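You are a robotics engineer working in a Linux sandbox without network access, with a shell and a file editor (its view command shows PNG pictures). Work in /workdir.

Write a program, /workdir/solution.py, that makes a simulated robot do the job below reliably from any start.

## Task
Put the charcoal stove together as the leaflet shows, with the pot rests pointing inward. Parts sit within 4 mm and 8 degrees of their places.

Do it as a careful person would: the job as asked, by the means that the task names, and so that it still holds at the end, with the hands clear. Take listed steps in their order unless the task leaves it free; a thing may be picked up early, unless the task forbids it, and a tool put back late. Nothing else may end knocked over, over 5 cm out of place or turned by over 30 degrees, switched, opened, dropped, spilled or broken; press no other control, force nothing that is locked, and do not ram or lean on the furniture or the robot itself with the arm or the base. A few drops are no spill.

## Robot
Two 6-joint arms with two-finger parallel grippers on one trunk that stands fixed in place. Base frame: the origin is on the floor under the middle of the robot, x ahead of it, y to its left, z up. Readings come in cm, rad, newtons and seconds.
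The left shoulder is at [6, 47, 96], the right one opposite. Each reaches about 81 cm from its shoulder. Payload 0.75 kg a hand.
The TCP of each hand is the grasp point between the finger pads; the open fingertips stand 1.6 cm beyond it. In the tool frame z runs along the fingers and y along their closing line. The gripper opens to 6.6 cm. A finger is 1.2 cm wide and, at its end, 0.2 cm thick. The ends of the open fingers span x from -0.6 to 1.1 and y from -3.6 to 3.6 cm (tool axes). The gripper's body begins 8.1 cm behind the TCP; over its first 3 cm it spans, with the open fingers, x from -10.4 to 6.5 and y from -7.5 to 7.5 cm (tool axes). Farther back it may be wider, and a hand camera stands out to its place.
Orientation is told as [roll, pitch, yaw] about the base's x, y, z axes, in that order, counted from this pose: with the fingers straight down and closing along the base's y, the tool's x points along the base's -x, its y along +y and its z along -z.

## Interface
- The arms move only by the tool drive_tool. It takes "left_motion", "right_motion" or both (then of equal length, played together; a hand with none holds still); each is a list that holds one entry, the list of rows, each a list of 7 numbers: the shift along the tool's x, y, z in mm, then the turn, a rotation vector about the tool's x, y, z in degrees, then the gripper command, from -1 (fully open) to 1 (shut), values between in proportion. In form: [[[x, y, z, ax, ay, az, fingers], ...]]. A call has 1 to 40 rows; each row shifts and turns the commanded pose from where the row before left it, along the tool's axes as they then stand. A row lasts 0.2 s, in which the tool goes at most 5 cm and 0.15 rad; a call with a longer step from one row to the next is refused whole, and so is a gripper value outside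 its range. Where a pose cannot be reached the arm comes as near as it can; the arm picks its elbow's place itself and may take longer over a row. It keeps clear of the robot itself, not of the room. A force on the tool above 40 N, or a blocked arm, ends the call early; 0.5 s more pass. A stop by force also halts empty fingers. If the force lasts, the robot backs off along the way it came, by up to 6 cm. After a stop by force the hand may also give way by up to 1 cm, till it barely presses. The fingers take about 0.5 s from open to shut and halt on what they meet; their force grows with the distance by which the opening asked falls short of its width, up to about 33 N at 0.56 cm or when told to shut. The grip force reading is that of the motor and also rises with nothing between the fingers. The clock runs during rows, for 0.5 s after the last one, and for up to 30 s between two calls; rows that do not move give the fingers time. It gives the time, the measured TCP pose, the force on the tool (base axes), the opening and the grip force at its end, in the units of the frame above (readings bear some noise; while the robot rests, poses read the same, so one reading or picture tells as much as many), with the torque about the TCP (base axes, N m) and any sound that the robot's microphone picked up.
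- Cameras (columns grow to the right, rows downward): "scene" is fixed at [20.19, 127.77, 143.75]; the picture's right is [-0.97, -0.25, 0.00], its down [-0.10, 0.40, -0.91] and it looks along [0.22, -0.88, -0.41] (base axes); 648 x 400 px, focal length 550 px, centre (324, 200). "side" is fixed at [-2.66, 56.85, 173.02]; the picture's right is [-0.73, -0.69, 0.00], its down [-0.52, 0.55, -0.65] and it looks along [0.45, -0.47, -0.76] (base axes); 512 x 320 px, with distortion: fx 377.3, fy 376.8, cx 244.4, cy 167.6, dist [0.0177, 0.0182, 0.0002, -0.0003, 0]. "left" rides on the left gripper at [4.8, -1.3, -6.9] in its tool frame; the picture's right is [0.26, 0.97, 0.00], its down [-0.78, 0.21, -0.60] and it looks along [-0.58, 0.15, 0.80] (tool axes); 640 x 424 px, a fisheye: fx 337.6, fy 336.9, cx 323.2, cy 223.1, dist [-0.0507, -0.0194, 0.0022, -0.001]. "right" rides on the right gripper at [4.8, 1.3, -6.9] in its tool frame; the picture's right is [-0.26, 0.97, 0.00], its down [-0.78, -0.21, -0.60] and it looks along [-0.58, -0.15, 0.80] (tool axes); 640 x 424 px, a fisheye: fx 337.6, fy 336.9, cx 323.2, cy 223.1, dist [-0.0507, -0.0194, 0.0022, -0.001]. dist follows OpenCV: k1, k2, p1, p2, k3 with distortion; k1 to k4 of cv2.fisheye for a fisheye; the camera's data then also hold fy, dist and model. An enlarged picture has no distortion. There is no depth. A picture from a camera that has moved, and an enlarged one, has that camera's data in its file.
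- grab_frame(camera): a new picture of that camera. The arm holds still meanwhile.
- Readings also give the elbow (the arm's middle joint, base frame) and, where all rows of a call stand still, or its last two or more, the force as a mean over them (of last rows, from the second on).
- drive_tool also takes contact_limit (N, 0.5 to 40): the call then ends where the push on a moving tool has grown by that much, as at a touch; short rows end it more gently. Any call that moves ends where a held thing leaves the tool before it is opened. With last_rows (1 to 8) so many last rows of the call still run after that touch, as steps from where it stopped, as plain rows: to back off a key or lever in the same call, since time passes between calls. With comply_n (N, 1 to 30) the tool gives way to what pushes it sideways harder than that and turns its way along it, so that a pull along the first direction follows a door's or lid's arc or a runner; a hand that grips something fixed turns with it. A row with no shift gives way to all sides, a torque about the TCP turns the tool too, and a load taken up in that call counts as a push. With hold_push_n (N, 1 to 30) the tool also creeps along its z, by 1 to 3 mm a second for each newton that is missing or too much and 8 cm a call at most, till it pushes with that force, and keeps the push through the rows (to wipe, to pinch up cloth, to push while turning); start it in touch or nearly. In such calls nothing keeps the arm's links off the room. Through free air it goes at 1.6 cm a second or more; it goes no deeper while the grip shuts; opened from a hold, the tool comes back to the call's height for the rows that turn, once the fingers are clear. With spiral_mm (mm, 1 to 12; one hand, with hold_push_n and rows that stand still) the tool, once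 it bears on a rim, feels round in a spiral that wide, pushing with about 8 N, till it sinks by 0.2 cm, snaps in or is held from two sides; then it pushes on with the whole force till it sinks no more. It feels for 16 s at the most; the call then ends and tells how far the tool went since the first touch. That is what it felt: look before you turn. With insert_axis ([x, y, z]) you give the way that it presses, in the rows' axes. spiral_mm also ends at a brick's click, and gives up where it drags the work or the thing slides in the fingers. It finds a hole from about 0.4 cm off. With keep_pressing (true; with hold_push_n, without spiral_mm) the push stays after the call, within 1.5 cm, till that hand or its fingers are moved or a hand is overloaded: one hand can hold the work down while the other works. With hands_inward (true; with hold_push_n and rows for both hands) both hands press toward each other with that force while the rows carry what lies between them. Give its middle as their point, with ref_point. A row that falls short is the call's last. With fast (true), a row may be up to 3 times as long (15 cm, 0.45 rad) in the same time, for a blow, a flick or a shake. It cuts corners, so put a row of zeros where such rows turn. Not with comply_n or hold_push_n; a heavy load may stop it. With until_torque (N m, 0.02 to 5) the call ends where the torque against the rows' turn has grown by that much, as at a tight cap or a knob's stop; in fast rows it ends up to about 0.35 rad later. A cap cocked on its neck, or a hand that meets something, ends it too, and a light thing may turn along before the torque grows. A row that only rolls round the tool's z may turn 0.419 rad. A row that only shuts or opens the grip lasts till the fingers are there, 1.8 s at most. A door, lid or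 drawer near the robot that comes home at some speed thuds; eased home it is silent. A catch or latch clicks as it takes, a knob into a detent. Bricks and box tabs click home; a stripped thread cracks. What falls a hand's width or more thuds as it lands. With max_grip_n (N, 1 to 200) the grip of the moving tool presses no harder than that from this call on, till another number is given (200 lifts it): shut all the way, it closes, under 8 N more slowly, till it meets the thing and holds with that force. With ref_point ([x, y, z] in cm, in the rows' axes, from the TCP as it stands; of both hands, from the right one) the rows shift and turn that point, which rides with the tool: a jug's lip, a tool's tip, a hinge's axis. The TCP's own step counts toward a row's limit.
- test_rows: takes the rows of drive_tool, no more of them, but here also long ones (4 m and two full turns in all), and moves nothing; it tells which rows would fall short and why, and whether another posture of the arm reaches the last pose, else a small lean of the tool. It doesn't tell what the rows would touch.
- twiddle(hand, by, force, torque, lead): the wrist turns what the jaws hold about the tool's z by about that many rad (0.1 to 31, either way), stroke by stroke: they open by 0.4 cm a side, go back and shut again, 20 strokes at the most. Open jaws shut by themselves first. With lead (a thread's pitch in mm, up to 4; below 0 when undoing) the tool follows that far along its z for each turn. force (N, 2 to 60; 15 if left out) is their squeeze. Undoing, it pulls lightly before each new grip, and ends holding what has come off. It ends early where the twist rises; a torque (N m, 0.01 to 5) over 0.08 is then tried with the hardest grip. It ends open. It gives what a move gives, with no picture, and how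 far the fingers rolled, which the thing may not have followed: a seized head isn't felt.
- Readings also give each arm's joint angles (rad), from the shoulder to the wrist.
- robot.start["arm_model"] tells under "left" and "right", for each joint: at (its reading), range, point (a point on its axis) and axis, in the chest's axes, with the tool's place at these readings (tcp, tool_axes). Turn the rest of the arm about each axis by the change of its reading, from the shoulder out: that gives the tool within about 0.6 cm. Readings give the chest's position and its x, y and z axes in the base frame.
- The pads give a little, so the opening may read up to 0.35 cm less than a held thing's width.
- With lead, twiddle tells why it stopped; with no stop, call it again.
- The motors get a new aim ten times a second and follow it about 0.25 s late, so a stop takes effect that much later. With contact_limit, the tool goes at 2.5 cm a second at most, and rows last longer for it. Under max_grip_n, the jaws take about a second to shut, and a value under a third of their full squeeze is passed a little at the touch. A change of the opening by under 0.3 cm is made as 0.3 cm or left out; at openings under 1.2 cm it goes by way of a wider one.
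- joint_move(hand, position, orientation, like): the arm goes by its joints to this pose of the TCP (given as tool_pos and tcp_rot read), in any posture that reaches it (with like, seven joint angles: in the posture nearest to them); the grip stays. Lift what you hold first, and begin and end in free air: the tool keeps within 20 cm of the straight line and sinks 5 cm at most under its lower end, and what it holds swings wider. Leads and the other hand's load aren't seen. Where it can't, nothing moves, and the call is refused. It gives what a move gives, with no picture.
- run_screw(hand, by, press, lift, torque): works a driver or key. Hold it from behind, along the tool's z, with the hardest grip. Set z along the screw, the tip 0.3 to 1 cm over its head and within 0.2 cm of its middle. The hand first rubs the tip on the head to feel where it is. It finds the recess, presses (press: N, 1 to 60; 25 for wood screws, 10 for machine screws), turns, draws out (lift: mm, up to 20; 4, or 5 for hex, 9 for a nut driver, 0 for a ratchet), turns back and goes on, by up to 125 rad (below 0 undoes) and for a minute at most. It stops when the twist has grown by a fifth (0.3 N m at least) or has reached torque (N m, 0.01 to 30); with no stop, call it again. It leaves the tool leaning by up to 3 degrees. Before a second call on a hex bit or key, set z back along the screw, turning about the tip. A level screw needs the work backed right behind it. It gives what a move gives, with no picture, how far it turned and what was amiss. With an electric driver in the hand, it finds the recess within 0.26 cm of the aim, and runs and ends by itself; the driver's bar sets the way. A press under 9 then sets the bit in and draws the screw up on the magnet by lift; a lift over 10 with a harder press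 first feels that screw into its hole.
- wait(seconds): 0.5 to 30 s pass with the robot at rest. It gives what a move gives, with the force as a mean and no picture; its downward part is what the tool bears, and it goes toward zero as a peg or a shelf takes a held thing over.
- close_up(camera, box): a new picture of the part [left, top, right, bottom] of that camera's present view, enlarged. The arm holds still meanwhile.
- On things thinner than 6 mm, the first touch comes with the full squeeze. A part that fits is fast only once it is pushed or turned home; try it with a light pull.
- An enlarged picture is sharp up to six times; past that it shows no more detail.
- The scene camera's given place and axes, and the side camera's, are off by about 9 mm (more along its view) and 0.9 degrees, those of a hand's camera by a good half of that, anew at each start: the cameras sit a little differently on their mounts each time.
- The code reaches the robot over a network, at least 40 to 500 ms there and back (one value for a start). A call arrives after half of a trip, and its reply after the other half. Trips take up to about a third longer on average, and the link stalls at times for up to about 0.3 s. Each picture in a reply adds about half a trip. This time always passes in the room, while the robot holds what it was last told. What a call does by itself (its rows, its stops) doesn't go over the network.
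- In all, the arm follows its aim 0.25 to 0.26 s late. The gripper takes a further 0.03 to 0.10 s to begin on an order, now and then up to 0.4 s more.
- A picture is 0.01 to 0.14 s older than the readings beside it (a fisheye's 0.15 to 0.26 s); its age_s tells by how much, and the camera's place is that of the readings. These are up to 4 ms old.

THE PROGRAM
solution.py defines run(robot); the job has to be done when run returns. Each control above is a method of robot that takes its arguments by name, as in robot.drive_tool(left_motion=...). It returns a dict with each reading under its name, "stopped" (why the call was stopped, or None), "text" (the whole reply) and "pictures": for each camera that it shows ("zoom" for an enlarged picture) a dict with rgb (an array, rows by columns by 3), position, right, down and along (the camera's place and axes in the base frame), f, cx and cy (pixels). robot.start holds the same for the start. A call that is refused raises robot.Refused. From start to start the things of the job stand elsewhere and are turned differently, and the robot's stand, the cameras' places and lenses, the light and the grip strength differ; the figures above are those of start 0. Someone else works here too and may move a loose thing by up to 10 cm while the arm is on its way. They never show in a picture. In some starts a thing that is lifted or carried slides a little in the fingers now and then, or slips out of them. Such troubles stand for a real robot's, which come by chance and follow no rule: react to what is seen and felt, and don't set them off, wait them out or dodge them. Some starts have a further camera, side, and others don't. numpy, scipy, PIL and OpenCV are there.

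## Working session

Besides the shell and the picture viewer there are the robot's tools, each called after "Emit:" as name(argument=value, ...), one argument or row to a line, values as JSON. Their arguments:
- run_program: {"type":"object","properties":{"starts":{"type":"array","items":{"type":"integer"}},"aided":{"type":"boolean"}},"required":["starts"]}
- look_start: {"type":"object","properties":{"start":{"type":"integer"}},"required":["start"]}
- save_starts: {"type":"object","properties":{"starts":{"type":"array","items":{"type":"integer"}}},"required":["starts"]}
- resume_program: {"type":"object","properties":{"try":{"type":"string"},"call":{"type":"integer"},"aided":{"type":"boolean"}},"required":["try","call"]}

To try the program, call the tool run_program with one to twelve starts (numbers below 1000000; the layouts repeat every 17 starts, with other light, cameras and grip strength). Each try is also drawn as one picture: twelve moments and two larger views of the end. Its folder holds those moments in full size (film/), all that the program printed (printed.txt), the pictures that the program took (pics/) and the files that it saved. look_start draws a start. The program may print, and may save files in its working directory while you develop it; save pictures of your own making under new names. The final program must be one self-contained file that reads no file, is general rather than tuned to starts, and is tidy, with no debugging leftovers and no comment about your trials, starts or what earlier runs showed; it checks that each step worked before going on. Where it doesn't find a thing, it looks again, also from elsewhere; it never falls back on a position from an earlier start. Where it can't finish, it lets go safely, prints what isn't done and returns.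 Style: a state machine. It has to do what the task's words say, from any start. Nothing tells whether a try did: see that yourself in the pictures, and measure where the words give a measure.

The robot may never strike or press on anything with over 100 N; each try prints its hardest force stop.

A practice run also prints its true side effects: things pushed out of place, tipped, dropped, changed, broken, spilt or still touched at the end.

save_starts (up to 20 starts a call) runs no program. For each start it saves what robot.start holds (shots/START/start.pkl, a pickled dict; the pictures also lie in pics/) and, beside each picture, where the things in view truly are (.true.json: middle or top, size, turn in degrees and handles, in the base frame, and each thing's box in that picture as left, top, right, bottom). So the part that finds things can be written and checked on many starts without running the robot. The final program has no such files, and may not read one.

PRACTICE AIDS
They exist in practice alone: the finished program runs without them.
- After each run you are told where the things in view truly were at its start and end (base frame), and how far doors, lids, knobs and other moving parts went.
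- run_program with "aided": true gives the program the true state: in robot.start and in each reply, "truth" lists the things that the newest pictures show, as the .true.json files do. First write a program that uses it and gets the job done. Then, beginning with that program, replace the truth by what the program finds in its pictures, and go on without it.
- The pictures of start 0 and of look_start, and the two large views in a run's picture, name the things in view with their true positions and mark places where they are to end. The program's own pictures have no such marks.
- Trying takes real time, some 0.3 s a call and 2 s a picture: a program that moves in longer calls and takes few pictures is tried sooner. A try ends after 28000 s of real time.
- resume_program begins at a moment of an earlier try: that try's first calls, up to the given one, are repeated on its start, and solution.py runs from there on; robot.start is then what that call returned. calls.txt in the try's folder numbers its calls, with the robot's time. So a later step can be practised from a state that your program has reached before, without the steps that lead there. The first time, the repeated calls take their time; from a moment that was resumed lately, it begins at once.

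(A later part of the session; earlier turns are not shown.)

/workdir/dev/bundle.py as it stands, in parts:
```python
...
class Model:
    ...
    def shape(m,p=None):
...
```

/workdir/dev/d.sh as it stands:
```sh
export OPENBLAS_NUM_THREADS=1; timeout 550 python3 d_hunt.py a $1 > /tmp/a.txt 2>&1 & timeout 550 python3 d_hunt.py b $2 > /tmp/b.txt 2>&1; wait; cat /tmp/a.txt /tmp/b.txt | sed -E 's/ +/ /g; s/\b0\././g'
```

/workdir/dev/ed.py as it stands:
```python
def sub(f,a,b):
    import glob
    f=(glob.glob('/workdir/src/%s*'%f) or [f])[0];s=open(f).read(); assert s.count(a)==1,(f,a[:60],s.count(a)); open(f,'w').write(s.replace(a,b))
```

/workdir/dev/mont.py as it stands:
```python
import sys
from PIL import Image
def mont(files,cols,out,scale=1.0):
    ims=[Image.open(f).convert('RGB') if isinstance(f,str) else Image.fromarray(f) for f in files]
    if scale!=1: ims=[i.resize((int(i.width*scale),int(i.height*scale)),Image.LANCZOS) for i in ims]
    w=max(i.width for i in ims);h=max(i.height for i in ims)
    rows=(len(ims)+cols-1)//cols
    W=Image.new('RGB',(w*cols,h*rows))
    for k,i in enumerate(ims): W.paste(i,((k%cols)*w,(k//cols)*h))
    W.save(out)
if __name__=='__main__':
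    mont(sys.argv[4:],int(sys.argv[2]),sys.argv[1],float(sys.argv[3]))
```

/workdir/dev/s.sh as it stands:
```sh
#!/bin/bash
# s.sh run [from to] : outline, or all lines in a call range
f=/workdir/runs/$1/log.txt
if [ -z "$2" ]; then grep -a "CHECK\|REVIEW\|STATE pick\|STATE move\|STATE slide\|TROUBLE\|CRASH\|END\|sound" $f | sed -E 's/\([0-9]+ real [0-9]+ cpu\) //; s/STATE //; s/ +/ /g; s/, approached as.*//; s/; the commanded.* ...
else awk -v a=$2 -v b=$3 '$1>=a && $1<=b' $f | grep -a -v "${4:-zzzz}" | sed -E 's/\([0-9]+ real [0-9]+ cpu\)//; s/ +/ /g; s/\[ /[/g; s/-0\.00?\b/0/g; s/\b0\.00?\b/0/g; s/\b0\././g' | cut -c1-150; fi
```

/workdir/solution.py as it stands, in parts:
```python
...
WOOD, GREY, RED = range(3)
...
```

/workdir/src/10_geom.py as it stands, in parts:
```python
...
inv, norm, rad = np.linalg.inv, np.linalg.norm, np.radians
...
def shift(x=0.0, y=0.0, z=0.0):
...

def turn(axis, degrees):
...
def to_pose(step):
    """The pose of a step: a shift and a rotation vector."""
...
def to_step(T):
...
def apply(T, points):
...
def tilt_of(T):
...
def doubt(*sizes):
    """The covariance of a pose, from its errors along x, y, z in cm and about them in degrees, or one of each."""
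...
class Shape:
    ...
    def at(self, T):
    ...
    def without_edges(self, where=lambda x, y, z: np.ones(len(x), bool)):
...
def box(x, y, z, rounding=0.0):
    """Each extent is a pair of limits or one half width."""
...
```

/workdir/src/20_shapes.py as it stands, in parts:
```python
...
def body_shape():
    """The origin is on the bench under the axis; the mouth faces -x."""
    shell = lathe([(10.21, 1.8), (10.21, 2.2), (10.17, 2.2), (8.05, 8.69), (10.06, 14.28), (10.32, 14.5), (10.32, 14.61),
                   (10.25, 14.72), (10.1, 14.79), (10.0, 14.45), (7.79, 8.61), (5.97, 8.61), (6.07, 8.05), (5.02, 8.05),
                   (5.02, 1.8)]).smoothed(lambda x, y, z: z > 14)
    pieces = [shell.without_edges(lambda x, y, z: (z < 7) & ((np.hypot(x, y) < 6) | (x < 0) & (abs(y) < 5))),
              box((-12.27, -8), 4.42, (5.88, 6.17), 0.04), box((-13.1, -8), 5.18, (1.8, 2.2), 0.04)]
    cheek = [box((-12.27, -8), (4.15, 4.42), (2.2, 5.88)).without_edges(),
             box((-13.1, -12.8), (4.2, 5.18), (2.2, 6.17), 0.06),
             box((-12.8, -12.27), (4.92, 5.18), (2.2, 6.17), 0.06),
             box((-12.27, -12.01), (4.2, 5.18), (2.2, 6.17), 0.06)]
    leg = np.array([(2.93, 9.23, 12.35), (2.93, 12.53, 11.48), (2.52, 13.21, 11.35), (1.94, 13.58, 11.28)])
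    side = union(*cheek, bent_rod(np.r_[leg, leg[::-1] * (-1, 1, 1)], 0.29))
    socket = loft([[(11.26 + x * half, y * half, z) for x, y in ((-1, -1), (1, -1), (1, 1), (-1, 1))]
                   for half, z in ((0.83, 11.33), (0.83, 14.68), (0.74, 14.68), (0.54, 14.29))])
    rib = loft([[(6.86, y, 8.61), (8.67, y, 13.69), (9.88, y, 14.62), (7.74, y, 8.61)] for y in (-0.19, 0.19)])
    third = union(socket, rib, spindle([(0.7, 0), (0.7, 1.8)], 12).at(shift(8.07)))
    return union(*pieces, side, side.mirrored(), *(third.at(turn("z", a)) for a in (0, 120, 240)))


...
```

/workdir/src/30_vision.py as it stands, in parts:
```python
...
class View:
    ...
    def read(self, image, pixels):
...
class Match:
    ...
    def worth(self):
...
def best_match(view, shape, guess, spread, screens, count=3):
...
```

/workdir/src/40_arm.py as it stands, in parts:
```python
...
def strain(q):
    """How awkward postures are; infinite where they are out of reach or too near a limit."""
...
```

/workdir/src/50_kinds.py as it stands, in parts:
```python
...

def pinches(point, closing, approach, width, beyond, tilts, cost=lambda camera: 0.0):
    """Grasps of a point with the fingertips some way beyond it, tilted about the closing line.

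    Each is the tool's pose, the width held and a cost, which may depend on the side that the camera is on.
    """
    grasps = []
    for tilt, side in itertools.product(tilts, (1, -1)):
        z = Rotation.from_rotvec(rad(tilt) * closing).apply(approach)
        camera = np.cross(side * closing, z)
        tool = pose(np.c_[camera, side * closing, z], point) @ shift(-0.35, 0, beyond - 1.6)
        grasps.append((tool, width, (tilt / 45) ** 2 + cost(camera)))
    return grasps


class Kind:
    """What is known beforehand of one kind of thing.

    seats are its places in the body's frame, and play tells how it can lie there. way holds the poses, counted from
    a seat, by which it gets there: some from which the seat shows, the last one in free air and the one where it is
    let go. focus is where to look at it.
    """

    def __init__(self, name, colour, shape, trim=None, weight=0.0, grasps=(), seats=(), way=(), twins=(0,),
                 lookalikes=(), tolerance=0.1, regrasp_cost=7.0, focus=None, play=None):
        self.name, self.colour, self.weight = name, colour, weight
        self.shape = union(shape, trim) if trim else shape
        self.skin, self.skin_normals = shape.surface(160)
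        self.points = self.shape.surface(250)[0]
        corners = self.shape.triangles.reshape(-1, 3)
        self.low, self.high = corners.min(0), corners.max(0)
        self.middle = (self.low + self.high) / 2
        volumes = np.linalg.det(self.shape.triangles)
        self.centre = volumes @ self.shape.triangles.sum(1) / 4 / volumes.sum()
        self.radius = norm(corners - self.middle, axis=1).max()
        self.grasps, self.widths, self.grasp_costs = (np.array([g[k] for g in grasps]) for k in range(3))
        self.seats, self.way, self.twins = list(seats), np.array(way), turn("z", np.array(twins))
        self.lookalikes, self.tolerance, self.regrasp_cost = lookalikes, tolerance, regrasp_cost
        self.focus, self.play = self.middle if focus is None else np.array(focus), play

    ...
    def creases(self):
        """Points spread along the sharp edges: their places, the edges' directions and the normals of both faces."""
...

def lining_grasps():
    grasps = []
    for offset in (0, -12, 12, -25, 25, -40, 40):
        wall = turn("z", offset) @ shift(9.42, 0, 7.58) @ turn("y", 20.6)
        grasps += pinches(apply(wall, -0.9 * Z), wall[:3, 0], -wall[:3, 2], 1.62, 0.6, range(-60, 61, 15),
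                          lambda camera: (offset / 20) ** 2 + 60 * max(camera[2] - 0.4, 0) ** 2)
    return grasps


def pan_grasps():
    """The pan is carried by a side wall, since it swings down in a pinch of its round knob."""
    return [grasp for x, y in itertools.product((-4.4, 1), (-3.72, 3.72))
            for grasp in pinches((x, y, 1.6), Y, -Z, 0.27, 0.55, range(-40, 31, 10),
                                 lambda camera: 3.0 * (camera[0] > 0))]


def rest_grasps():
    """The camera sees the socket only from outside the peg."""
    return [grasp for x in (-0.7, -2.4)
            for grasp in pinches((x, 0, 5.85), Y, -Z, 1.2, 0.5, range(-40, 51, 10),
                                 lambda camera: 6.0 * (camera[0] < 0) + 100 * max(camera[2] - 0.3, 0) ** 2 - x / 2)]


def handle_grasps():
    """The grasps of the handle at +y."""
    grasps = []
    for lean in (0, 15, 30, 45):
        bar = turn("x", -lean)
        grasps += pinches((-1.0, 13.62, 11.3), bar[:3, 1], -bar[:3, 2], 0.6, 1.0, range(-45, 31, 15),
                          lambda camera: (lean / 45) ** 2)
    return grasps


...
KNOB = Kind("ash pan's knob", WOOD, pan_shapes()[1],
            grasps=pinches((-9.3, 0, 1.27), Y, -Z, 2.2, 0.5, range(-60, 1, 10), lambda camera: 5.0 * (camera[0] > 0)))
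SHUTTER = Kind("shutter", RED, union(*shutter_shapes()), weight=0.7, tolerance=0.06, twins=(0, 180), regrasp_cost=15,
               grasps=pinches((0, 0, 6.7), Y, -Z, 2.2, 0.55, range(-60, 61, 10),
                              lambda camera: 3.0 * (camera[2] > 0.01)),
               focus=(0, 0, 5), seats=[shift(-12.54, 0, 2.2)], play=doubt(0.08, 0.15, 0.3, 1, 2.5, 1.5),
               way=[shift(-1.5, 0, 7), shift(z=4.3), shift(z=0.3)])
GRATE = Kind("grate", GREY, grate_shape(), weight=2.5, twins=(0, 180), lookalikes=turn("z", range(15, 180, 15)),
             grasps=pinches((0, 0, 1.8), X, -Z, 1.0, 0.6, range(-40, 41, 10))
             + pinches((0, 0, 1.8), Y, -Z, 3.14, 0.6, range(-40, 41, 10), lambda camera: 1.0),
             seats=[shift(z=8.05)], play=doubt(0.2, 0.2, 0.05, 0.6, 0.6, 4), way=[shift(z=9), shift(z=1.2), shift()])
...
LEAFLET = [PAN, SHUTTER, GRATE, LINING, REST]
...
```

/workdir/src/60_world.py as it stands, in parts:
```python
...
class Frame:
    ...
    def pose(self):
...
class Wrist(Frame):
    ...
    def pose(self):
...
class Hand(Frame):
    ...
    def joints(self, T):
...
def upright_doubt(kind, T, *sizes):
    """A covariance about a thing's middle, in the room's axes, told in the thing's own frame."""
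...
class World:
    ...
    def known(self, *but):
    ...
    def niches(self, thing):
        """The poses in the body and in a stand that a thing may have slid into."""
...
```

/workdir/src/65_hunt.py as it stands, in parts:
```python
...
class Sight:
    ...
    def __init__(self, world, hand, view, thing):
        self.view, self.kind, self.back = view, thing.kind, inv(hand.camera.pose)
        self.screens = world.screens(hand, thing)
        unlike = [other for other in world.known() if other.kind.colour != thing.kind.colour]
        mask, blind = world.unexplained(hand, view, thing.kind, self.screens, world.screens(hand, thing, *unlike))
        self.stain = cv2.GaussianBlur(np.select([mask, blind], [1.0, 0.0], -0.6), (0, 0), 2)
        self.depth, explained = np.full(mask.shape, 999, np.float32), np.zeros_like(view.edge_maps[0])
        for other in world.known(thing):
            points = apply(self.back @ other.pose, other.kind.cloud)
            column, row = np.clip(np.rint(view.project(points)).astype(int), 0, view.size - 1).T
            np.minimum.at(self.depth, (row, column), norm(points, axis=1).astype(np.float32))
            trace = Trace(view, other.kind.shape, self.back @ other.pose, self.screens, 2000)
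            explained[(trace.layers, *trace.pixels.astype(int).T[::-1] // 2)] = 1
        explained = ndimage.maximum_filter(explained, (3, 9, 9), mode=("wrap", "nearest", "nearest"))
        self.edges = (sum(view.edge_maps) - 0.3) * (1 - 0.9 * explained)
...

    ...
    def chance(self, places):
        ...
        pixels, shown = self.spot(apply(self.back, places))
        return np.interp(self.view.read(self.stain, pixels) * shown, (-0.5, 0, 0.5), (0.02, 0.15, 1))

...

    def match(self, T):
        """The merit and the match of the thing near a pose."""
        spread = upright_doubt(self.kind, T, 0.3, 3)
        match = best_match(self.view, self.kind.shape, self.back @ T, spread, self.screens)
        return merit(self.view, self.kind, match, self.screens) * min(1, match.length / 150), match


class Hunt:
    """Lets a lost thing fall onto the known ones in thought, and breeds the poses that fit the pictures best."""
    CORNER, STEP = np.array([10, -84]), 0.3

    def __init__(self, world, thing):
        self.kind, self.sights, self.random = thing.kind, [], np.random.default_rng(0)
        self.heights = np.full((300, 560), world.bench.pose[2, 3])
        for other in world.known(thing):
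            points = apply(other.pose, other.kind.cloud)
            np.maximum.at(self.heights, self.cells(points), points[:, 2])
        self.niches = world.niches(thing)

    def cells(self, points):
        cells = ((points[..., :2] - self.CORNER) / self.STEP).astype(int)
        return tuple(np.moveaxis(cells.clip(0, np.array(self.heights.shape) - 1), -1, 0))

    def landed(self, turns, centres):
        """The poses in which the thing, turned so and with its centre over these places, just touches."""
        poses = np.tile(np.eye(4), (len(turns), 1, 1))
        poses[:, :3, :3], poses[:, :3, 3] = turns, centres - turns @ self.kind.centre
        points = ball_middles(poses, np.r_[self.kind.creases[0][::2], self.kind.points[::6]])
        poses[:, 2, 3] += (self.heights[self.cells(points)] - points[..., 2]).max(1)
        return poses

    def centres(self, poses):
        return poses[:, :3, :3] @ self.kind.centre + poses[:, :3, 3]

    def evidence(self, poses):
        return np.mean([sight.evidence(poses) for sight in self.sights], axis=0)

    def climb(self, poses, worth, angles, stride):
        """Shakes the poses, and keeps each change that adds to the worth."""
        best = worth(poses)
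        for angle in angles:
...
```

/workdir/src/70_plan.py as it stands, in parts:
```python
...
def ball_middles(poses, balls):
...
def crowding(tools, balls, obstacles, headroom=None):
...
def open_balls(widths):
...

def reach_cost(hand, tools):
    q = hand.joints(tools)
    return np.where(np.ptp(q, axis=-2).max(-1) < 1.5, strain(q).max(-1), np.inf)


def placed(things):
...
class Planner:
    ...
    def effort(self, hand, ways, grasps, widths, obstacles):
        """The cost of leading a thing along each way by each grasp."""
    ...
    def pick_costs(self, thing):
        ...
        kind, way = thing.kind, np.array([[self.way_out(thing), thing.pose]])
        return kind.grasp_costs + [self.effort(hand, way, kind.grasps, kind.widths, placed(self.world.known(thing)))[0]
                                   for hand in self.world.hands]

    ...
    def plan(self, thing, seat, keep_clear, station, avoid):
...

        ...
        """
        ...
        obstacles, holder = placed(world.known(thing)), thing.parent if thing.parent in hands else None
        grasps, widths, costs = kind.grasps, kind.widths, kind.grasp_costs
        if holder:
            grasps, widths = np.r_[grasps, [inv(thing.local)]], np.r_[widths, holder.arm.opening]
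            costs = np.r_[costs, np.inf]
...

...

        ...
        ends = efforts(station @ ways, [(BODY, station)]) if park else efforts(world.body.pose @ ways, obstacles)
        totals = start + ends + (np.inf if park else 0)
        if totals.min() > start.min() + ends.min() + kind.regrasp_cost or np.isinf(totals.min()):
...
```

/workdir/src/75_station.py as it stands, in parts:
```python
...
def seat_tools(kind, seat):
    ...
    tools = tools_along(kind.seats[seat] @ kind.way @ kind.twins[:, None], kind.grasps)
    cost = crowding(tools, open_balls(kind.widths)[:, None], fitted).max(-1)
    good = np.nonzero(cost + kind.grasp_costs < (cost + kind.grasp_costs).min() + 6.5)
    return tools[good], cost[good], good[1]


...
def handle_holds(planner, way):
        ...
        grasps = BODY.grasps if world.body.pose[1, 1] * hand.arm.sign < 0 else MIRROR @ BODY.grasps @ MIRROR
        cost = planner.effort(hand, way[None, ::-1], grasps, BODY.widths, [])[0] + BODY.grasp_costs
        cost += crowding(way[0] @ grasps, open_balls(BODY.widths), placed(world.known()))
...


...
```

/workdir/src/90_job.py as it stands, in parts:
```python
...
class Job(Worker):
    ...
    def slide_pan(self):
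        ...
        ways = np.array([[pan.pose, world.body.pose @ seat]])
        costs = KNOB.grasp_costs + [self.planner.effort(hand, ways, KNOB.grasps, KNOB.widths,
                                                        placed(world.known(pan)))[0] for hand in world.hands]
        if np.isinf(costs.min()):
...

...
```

View /workdir/pics/a.png

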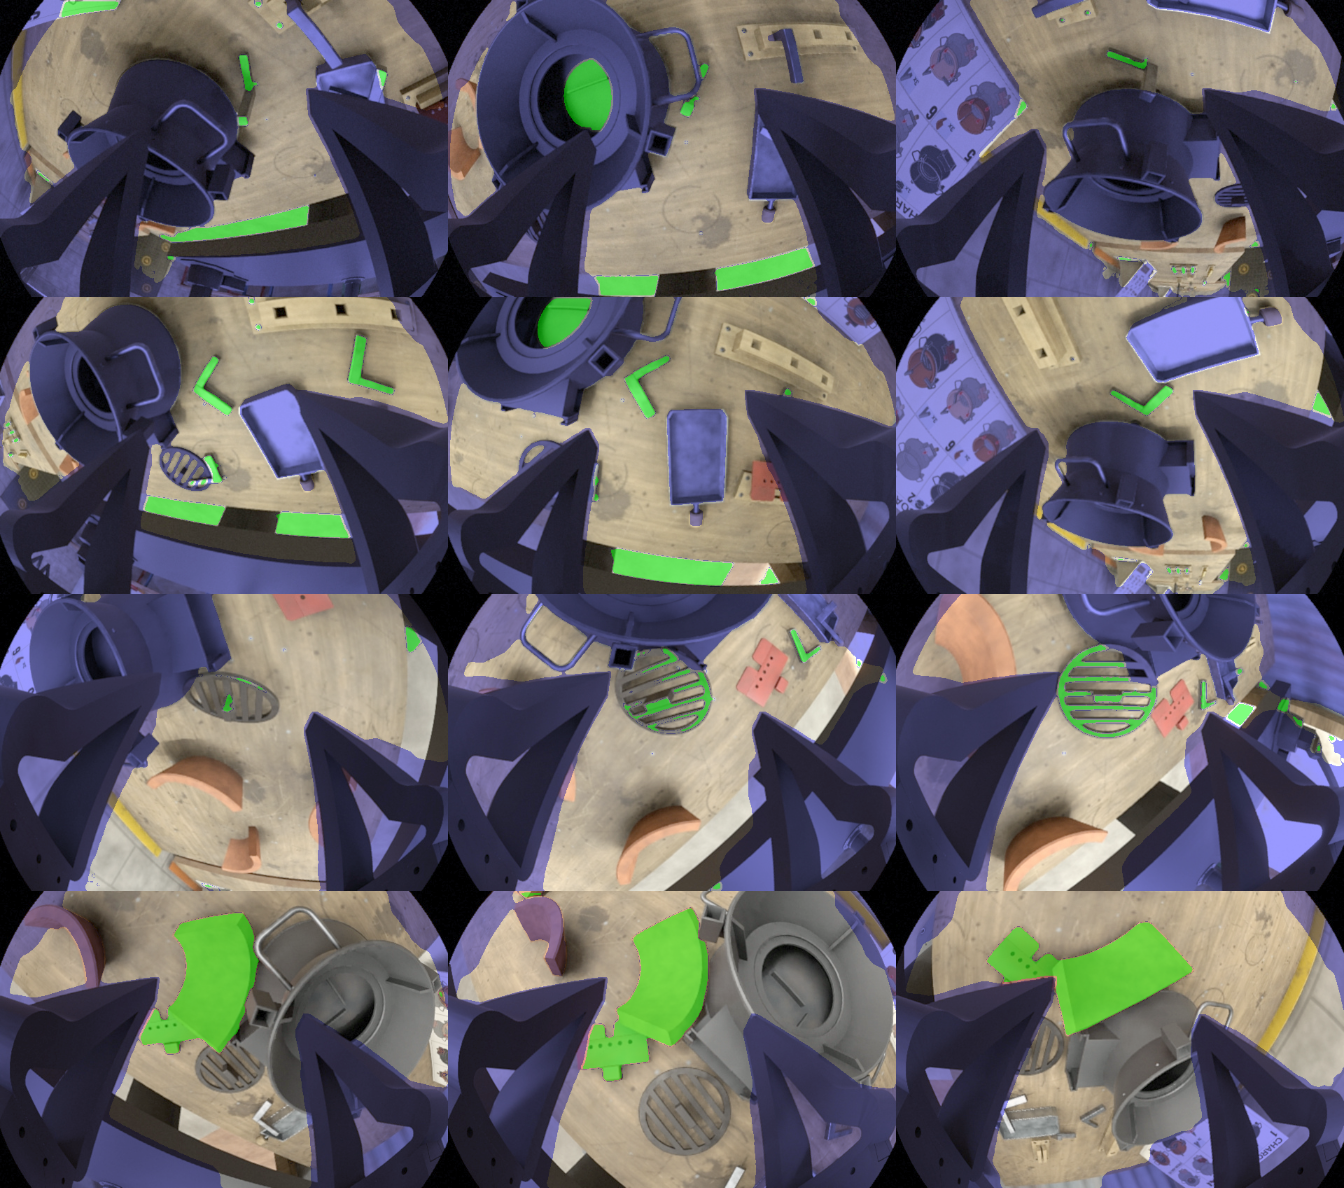

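```bash
cd /workdir/dev; cat > /tmp/e.py <<'E'
from ed import sub
s=open('/workdir/src/65_hunt.py').read()
s=s[:s.index('    def match(self, T):')]+'''    def match(self, T):
        return best_match(self.view, self.kind.shape, self.back @ T, upright_doubt(self.kind, T, 0.3, 4), self.screens)


class Hunt:
    """Lets a lost thing fall onto the known ones in thought, and breeds the poses that fit the pictures best.

    There are two maps of heights to fall on: one leaves out what overhangs the bench above a ceiling.
    """
    CORNER, STEP, TRIALS = np.array([10, -84]), 0.3, 8000

    def __init__(self, world, thing, sights):
        self.kind, self.sights, self.random = thing.kind, sights, np.random.default_rng(len(sights))
        self.heights = np.full((2, 300, 560), world.bench.pose[2, 3])
        self.ceiling, self.niches = world.bench.pose[2, 3] + 7, world.niches(thing)
        for other in world.known(thing):
            points = apply(other.pose, other.kind.cloud)
            np.maximum.at(self.heights, self.cells(points, points), points[:, 2])
        self.heights[1] = self.heights.max(0)

    def cells(self, points, centres):
        cells = ((points[..., :2] - self.CORNER) / self.STEP).astype(int).clip(0, np.array(self.heights.shape[1:]) - 1)
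        return (centres[..., 2] > self.ceiling).astype(int), cells[..., 0], cells[..., 1]

    def landed(self, turns, centres):
        """The poses in which the thing, turned so and with its centre over these places, just touches."""
        poses = np.tile(np.eye(4), (len(turns), 1, 1))
        poses[:, :3, :3], poses[:, :3, 3] = turns, centres - turns @ self.kind.centre
        points = ball_middles(poses, np.r_[self.kind.creases[0][::2], self.kind.points[::6]])
        poses[:, 2, 3] += (self.heights[self.cells(points, centres[:, None])] - points[..., 2]).max(1)
        return poses

    def centres(self, poses):
        return poses[:, :3, :3] @ self.kind.centre + poses[:, :3, 3]

    def evidence(self, poses):
        return np.mean([sight.evidence(poses) for sight in self.sights], axis=0)

    def scattered(self, point, reach):
        """Resting poses around a point, most of them where the pictures show the thing's colour."""
        spots = np.moveaxis(np.indices(self.heights.shape)[1:], 0, -1) * self.STEP + self.CORNER
        places = np.concatenate([spots, self.heights[..., None]], axis=-1)[:, ::2, ::2]
        chance = np.max([np.prod([sight.chance(places + z * Z) for sight in self.sights], 0) for z in (0.6, 2, 4, 6)], 0)
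        chance = ndimage.gaussian_filter(chance, np.array([0, 0.5, 0.5]) * self.kind.radius)
        chance = (chance * np.exp(-(norm((places - point)[..., :2], axis=-1) / reach) ** 2)).ravel()
        centres = self.random.choice(places.reshape(-1, 3), self.TRIALS, p=chance / chance.sum())
        poses = self.landed(Rotation.from_quat(self.random.normal(size=(self.TRIALS, 4))).as_matrix(), centres)
        return self.climb(poses, lambda poses: -self.centres(poses)[:, 2], np.geomspace(0.5, 0.1, 35), 0)

    def climb(self, poses, worth, angles, stride):
        """Shakes the poses, and keeps each change that adds to the worth."""
        best = worth(poses)
        for angle in angles:
            turns, steps = angle * self.random.normal(size=(2, len(poses), 3)) * self.random.random((2, len(poses), 3))
            shaken = self.landed(Rotation.from_rotvec(turns).as_matrix() @ poses[:, :3, :3],
                                 self.centres(poses) + stride * steps)
            value = worth(shaken)
            poses, best = np.where((value > best)[:, None, None], shaken, poses), np.maximum(value, best)
        return poses

    def best_distinct(self, poses, count):
        poses = poses[np.argsort(-self.evidence(poses))]
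        marks, left, kept = ball_middles(poses, self.kind.points[::25]), np.arange(len(poses)), []
        while len(left) and len(kept) < count:
            kept.append(left[0])
            left = left[norm(marks[left] - marks[left[0]], axis=2).max(1) > 1.3]
        return poses[kept]

    def judge(self, T):
        """The merit in each picture of the thing near a pose, and the pose that the pictures agree on."""
        for _ in range(2):
            matches = [sight.match(T) for sight in self.sights]
            total, pull = inv(upright_doubt(self.kind, T, 0.5, 10)), np.zeros(6)
            for sight, match in zip(self.sights, matches):
                if match.score > 0.5:
                    weight = inv(inv(match.information + np.eye(6)) + upright_doubt(self.kind, T, 0.25, 1))
                    total, pull = total + weight, pull + weight @ to_step(inv(sight.back @ T) @ match.pose)
            T = T @ to_pose(np.linalg.solve(total, pull))
        return np.array([match.worth * min(1, match.length / (45 * self.kind.radius)) for match in matches]), T

    def likeliest(self, point, reach):
        """The merits of the pose within about reach of a point that the pictures speak for most, and that pose."""
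        poses = self.scattered(point, reach)
        flips = Rotation.from_rotvec(np.pi * np.linalg.eigh(np.cov(self.kind.points.T))[1].T).as_matrix()
        for count, angle, rounds in ((600, 0.3, 20), (150, 0.2, 50), (30, 0.15, 80), (8, 0.1, 120)):
            poses = self.best_distinct(poses, count)
            flipped = [self.landed(poses[:8, :3, :3] @ flip, self.centres(poses[:8])) for flip in flips]
            poses = self.climb(np.concatenate([poses, *flipped]), self.evidence,
                               np.geomspace(angle, angle / 2, rounds), 3.5)
        poses = self.best_distinct(np.array([*poses, *self.niches]), 5)
        return max(((evidence + 4 * merits.mean(), merits, T) for evidence, (merits, T)
                    in zip(self.evidence(poses), map(self.judge, poses))), key=first)
'''
open('/workdir/src/65_hunt.py','w').write(s)
sub('65','[1.0, 0.0], -0.6)','[1.0, 0.0], -0.3 if thing.kind.colour == GREY else -0.7)')
sub('65','(-0.5, 0, 0.5), (0.02, 0.15, 1)','(-0.7, -0.3, 0, 0.5), (0.01, 0.06, 0.15, 1)')
sub('20','''box((-13.1, -8), 5.18, (1.8, 2.2), 0.04)]''','''box((-13.1, -8), 5.18, (1.8, 2.2), 0.04),
              box(6, 6, (1.8, 2.1)).without_edges()]''')
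s=open('d_hunt.py').read()
a=s.index("    H=Hunt");b=s.index("    s=S[M")
s=s[:a]+'''    H=Hunt(W,x,S);c=np.array(d['truth']['centre']);w,M,T=H.likeliest(apply(d['T'],x.kind.middle),18);M=[M]
    e=min(norm(apply(T,x.kind.middle)-t['centre']) for t in d['all'])
    print(i,d['name'],'err %.1f'%e,'tilt %.0f/%s'%(tilt_of(T),d['truth']['tilt']),'ev %.2f'%(w-4*M[0].mean()),'merit',M[0],'%.0fs'%(time.time()-t0),flush=True)
'''+s[b:]
open('d_hunt.py','w').write(s)
E
PYTHONPATH=. python3 /tmp/e.py; bash d.sh "$(seq 0 14)" "$(seq 15 29)"; python3 -c "
import cv2,numpy as np;cv2.imwrite('/workdir/pics/a.png',np.vstack([cv2.imread('/workdir/pics/%s.png'%k) for k in 'ab']))"
```

```text
0 shutter err .4 tilt 100/100 ev 2.43 merit [.9 .84 .88] 7s
1 pot rest err .4 tilt 102/102 ev 1.98 merit [.81 .84 .82] 7s
2 pot rest err .4 tilt 89/90 ev 1.53 merit [.91 .69 .89] 7s
3 grate err .3 tilt 1/0 ev 2.13 merit [.78 .78 .82] 8s
4 lining err .4 tilt 71/71 ev 2.50 merit [.82 .83 .74] 8s
5 pot rest err 1.1 tilt 89/89 ev 1.63 merit [.82 .89 .9 ] 8s
6 pot rest err 1.4 tilt 180/180 ev 1.42 merit [.88 .76 .9 ] 7s
7 pot rest err 1.1 tilt 89/89 ev 1.95 merit [.84 .82 .81] 7s
8 lining err 1.6 tilt 70/71 ev 2.08 merit [.82 .82 .86] 7s
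9 pot rest err 23.4 tilt 96/72 ev 1.43 merit [.59 .63 .64] 7s
10 pot rest err .4 tilt 91/90 ev 1.04 merit [.9 .74 .85] 7s
11 pot rest err .2 tilt 180/180 ev 1.46 merit [.85 .82 .88] 7s
12 grate err .3 tilt 0/0 ev 1.89 merit [.7 .76 .8 ] 8s
13 lining err .4 tilt 59/58 ev 2.26 merit [.83 .8 .83] 8s
14 shutter err .5 tilt 115/116 ev 2.16 merit [.86 .8 .79] 8s
15 pot rest err .5 tilt 90/89 ev 1.66 merit [.77 .84 .84] 7s
16 pot rest err .5 tilt 98/103 ev 1.16 merit [.89 .88 . ] 6s
17 pot rest err .5 tilt 89/89 ev 2.12 merit [.89 .83 .84] 7s
18 shutter err .5 tilt 85/84 ev 2.28 merit [.81 .77 .84] 7s
19 pot rest err 1.0 tilt 179/180 ev 1.49 merit [.85 .91 .77] 7s
20 pot rest err 17.3 tilt 119/119 ev 1.03 merit [.77 .56 .55] 7s
21 pot rest err 3.7 tilt 172/89 ev 1.39 merit [.8 .73 .69] 7s
22 grate err .5 tilt 34/34 ev 1.42 merit [.73 .82 .85] 8s
23 shutter err .6 tilt 84/84 ev .89 merit [.47 .24 .74] 6s
24 pot rest err .5 tilt 123/128 ev 1.62 merit [.73 .56 .81] 7s
25 pot rest err .4 tilt 90/89 ev 2.09 merit [.83 .78 .84] 8s
26 pot rest err .4 tilt 90/126 ev 2.03 merit [.73 .81 .81] 8s
27 grate err .6 tilt 0/0 ev 1.95 merit [.83 .72 .84] 9s
28 lining err 1.3 tilt 71/71 ev 2.36 merit [.86 .85 .84] 8s
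29 lining err .8 tilt 47/46 ev 2.14 merit [.82 .83 .83] 8s
```

```bash
cd /workdir/dev; cat > /tmp/e.py <<'E'
from ed import sub
s=open('/workdir/src/50_kinds.py').read()
a=s.index('def pinches(');b=s.index('class Kind:')
s=s[:a]+'''def pinches(point, closing, approach, width, beyond, tilts, blindness=lambda camera: 0.0, weakness=0.0):
    """Grasps of a point with the fingertips some way beyond it, tilted about the closing line.

    Each is the tool's pose, the width held, the cost of a carry by it and the further cost of fitting the thing
    by it, which depends on the side that the camera is on.
    """
    grasps = []
    for tilt, side in itertools.product(tilts, (1, -1)):
        z = Rotation.from_rotvec(rad(tilt) * closing).apply(approach)
        camera = np.cross(side * closing, z)
        tool = pose(np.c_[camera, side * closing, z], point) @ shift(-0.35, 0, beyond - 1.6)
        grasps.append((tool, width, weakness, blindness(camera)))
    return grasps


def unfit(camera):
    """For grasps that only serve to set a fallen thing right."""
    return np.inf


'''+s[b:]
a=s.index('def lining_grasps');b=s.index('def pan_grasps')
s=s[:a]+'''def lining_grasps():
    grasps = []
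    for offset in (0, -12, 12, -25, 25, -40, 40, -50, 50):
        wall = turn("z", offset) @ shift(9.42, 0, 7.58) @ turn("y", 20.6)
        across, along, up = wall[:3, :3].T
        weakness = (offset / 20) ** 2
        grasps += pinches(apply(wall, -0.9 * Z), across, -up, 1.62, 0.6, range(-75, 76, 15),
                          lambda camera: 60 * max(camera[2] - 0.4, 0) ** 2, weakness)
        grasps += pinches(apply(wall, -7.1 * Z), across, up, 1.75, 0.6, range(-60, 61, 30), unfit, weakness)
        if abs(offset) == 50:
            grasps += pinches(apply(wall, -3.8 * Z), across, -np.sign(offset) * along, 1.68, 0.6, range(-60, 61, 15),
                              unfit, weakness)
    return grasps


'''+s[b:]
a=s.index('def rest_grasps');b=s.index('def handle_grasps')
s=s[:a]+'''def shutter_grasps():
    grasps = pinches((0, 0, 6.7), Y, -Z, 2.2, 0.55, range(-40, 41, 10), lambda camera: 3.0 * (camera[2] > 0.01))
    for side in (1, -1):
        grasps += pinches((0, 0, 6.45), Y, -Z, 2.2, 0.1, side * np.array([50, 60, 75, 90, 110, 130]),
                          lambda camera: 3.0 * (camera[2] > 0.01), 0.5)
        for z in (1.4, 4):
            grasps += pinches((0, 4 * side, z), X, -side * Y, 0.3, 0.55, range(-60, 61, 30), unfit, 2)
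        grasps += pinches((0, 2 * side, 0.7), X, Z, 0.3, 0.55, range(-60, 61, 30), unfit, 2)
    return grasps


def rest_grasps():
    """The camera sees the socket only from outside the peg."""
    def blindness(camera):
        return 6.0 * (camera[0] < 0) + 100 * max(camera[2] - 0.3, 0) ** 2

    grasps = []
    for x in (-0.7, -2.4):
        grasps += pinches((x, 0, 5.85), Y, -Z, 1.2, 0.5, range(-40, 51, 10), blindness, -x / 2)
    for point, width in (((-2.4, 0, 5.72), 1.2), ((0, 0, 3.5), 0.98)):
        grasps += pinches(point, Y, -Z, width, 0.05, range(120, 320, 15), unfit, 1)
    for side, (tilts, beyond) in itertools.product((1, -1), (((-15, 0, 15), 0.25), ((-60, -45, -30, 30, 45, 60), 0))):
        grasps += pinches((-3.2, 0, 5.72), Z, side * Y, 1.36, beyond, tilts, unfit, 1)
        grasps += pinches((0, 0, 2.6), X, side * Y, 0.98, beyond, tilts, unfit, 2)
    return grasps


'''+s[b:]
open('/workdir/src/50_kinds.py','w').write(s)
sub('50','''                          lambda camera: (lean / 45) ** 2)''','''                          weakness=(lean / 60) ** 2)''')
sub('50','''range(-40, 41, 10), lambda camera: 1.0),''','''range(-40, 41, 10), weakness=1),''')
sub('50','''               grasps=pinches((0, 0, 6.7), Y, -Z, 2.2, 0.55, range(-60, 61, 10),
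                              lambda camera: 3.0 * (camera[2] > 0.01)),
               focus=(0, 0, 5), seats=[shift(-12.54, 0, 2.2)], play=doubt(0.08, 0.15, 0.3, 1, 2.5, 1.5),
               way=[''','''               grasps=shutter_grasps(), focus=(0, 0, 5), seats=[shift(-12.54, 0, 2.2)],
               play=doubt(0.08, 0.15, 0.3, 1, 2.5, 1.5), way=[''')
sub('50','''        self.grasps, self.widths, self.grasp_costs = (np.array([g[k] for g in grasps]) for k in range(3))
''','''        self.grasps, self.widths, self.weakness, self.blindness = (np.array([g[k] for g in grasps]) for k in range(4))
''')
sub('70','''def reach_cost(hand, tools):
    q = hand.joints(tools)
    return np.where(np.ptp(q, axis=-2).max(-1) < 1.5, strain(q).max(-1), np.inf)
''','''def slant_cost(tools):
    return 0.8 * np.arccos(-tools[..., -1, 2, 2].clip(-1, 1)) ** 2


def reach_cost(hand, tools):
    q = hand.joints(tools)
    return np.where(np.ptp(q, axis=-2).max(-1) < 1.5, strain(q).max(-1), np.inf) + slant_cost(tools)
''')
sub('70','''        return kind.grasp_costs + [self.effort(hand, way, kind.grasps, kind.widths, placed(self.world.known(thing)))[0]
                                   for hand''','''        return kind.weakness + [self.effort(hand, way, kind.grasps, kind.widths, placed(self.world.known(thing)))[0]
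                                for hand''')
sub('70','''        grasps, widths, costs = kind.grasps, kind.widths, kind.grasp_costs
        if holder:
''','''        grasps, widths, costs, blindness = kind.grasps, kind.widths, kind.weakness, kind.blindness
        if holder:
            blindness = np.r_[blindness, blindness[norm(inv(grasps) - thing.local, axis=(1, 2)).argmin()]]
''')
sub('70','''        totals = start + ends + (np.inf''','''        ends += blindness
        totals = start + ends + (np.inf''')
sub('75','''    cost = crowding(tools, open_balls(kind.widths)[:, None], fitted).max(-1)
    good = np.nonzero(cost + kind.grasp_costs < (cost + kind.grasp_costs).min() + 6.5)
''','''    cost = crowding(tools, open_balls(kind.widths)[:, None], fitted).max(-1) + kind.blindness
    total = cost + kind.weakness + 2 * slant_cost(tools)
    good = np.nonzero(total < total.min() + 6.5)
''')
sub('75','BODY.grasp_costs','BODY.weakness')
sub('90','''KNOB.grasp_costs + [self.planner.effort(hand, ways, KNOB.grasps, KNOB.widths,
                                                        placed''','''KNOB.blindness + [self.planner.effort(hand, ways, KNOB.grasps, KNOB.widths,
                                                      placed''')
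E
PYTHONPATH=. python3 /tmp/e.py; cat p_plan.py; python3 - <<'E'
from lib import *
for k in LEAFLET: print(k.name,len(k.grasps),[(T[2,:3].round(2).tolist(),round(apply(T,k.centre)[2],1)) for T in k.lies])
E
dev/s.sh 2>/dev/null; ../dev/s.sh 022_start17 | sed -n 9,16p
```

```text
import os;os.environ['OPENBLAS_NUM_THREADS']='1'
from lib import *
def true_world(s):
    class R: start=pickle.load(open(f'/workdir/shots/{s}/start.pkl','rb'))
    rig=Rig(R);W=World(R,rig.arms);W.bench.local=shift(z=74);W.things=[]
    def add(k,T): x=Thing(k,W.bench);x.local=T;x.lost=False;W.things.insert(0 if k is BODY else 99,x)
    tr=truth(s)
    for t in tr:
        n=t['name'];P=shift(*t['centre'][:2]);y=t.get('yaw',t.get('turn',t.get('yaw_deg',0)))
        if n=='stove body': add(BODY,P@shift(.5))
        if n=='clay lining': add(LINING,P@turn('z',y)@shift(-6.8))
        if n=='cast grate': add(GRATE,P@turn('z',y+90))
        if n=='ash pan': add(PAN,P@turn('z',y+90))
        if n=='air shutter': add(SHUTTER,P@shift(z=1.2));add(SHUTTER_STAND,P)
        if n=='pot rest': add(REST,P@shift(2.6,0,1.17))
    add(REST_STAND,shift(*np.mean([x.local[:2,3] for x in W.all(REST)],0)))
    S=W.SEARCHED;W.off_bench=S[(S[:,0]<W.body.pose[0,3]-29)|(S[:,0]>70)&(S[:,1]<0)]
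    H=S[(abs(S-(46,3,0))<(16,58,1)).all(1)];W.on_bench=H[KDTree(W.off_bench).query(H)[0]>6]
    W.fence=ConvexHull(np.r_[W.on_bench[:,:2],footprint(placed(W.known())),[h.arm.shoulder[:2] for h in W.hands]]).equations
    return W
def shuffle(W,seed):
    r=np.random.default_rng(seed)
    for x in W.things:
        if x.kind in (LINING,GRATE,PAN):
            for _ in range(300):
                T=shift(*x.middle[:2]+r.normal(size=2)*5)@turn('z',r.uniform(0,360))@x.kind.lies[0]
                p=apply(T,x.kind.points)[:,:2];m=p.mean(0)
                if KDTree(footprint(placed(W.known(x)))).query(p)[0].min()>2 and W.body.pose[0,3]-23<m[0]<70 and m[1]<55 and (m[1]>10 or m[0]<64) and min(norm(m-(6,47)),norm(m-(6,-47)))<66: x.local=T;break
def dry(s):
    W=true_world(s%17)
    if s>16: shuffle(W,s)
    W.fence=ConvexHull(np.r_[W.on_bench[:,:2],footprint(placed(W.known())),[h.arm.shoulder[:2] for h in W.hands]]).equations
    W.robot.Refused=KeyError;J=Job(W.robot);J.world=J.planner.world=W;out=[];t=time.time()
    for _ in range(22):
        st=J.choose()
        if st==J.review: break
        if st is None: out.append('FAIL'+str([(x.kind.name,x.middle.round()[:2].tolist(),round(yaw_of(x.pose))) for k in LEAFLET for x in W.loose(k)][:1]));break
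        if st==J.move_body: way=J.body_way;hc=handle_holds(J.planner,way)[0];W.body.local=shift(z=-74)@way[-1];J.body_placed=True;J.body_way=None;out.append('B(%.0f,%.0f,%.0f)%.0f'%(*way[-1][:2,3],yaw_of(way[-1]),hc));continue
        p=J.plan;x=p.thing;out.append(f"{x.kind.name.split()[-1][0]}{p.hand.name[0].upper()}{p.cost:.0f}"+('' if p.base is W.body else '*(%.0f,%.0f%s)'%(*apply(p.way[-1],x.kind.middle)[:2],' TILT'*bool(tilt_of(p.way[-1])>5))))
        x.parent,x.local=p.base,p.way[-1]
        if p.base is W.body: x.seat,x.local=nearest_seat(x)
    else: out.append('LOOP')
    print(s,*out,'%.0fs'%(time.time()-t),flush=True);return J
if __name__=='__main__':
    for s in map(int,sys.argv[1:]): dry(s)
ash pan 64 [([0.0, 0.0, 1.0], np.float64(0.8)), ([0.0, -1.0, 0.0], np.float64(3.8)), ([0.0, 1.0, 0.0], np.float64(3.9)), ([-0.0, 0.0, -1.0], np.float64(1.6))]
shutter 102 [([-1.0, 0.0, 0.1], np.float64(0.5)), ([1.0, 0.0, 0.1], np.float64(0.5)), ([0.0, -0.44, -0.9], np.float64(3.7)), ([0.0, 0.44, -0.9], np.float64(3.7)), ([-0.0, 0.0, -1.0], np.float64(3.6))]
grate 36 [([0.0, 0.0, 1.0], np.float64(0.5)), ([-0.0, 0.0, -1.0], np.float64(2.0))]
lining 324 [([0.0, 0.0, 1.0], np.float64(3.9)), ([-0.94, 0.06, 0.34], np.float64(2.0)), ([0.98, 0.0, -0.21], np.float64(2.8)), ([-0.0, 0.0, -1.0], np.float64(3.7))]
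pot rest 168 [([0.7, 0.0, 0.71], np.float64(2.5)), ([0.0, -1.0, 0.02], np.float64(0.6)), ([0.0, 1.0, 0.02], np.float64(0.6)), ([-1.0, 0.0, 0.0], np.float64(2.2)), ([-0.0, 0.0, -1.0], np.float64(1.7))]
221 422s TROUBLE the grate isn't where it was
232 447s pick grate left to body [0. 0. 9.] cost 1.7 at [42.6 12.4 75.4] tilt 20 [ 0. -0. 2.9]
273 520s CHECK grate 0 [0.06 0.13 -0.15|-0.0 0.2 -0.4]
273 520s pick lining left to body [ 3. 6. 13.] cost 2.6 at [53.8 25. 77.9] tilt 21 [ 9.5 -0.4 7.7]
291 553s TROUBLE stopped in row 5 (left hand): the held thing left the tool
296 564s pick lining left to body [ 3. 6. 13.] cost 2.6 at [41.1 40.7 77.9] tilt 21 [9.5 0.4 7.7]
326 628s CHECK lining 0 [-0.04 0.11 0.12|0.0 0.3 0.3]
326 628s pick lining left to body [-7. 0. 13.] cost 5.5 at [68.1 43.9 77.9] tilt 36 [ 9.2 -2.2 7.7]
```

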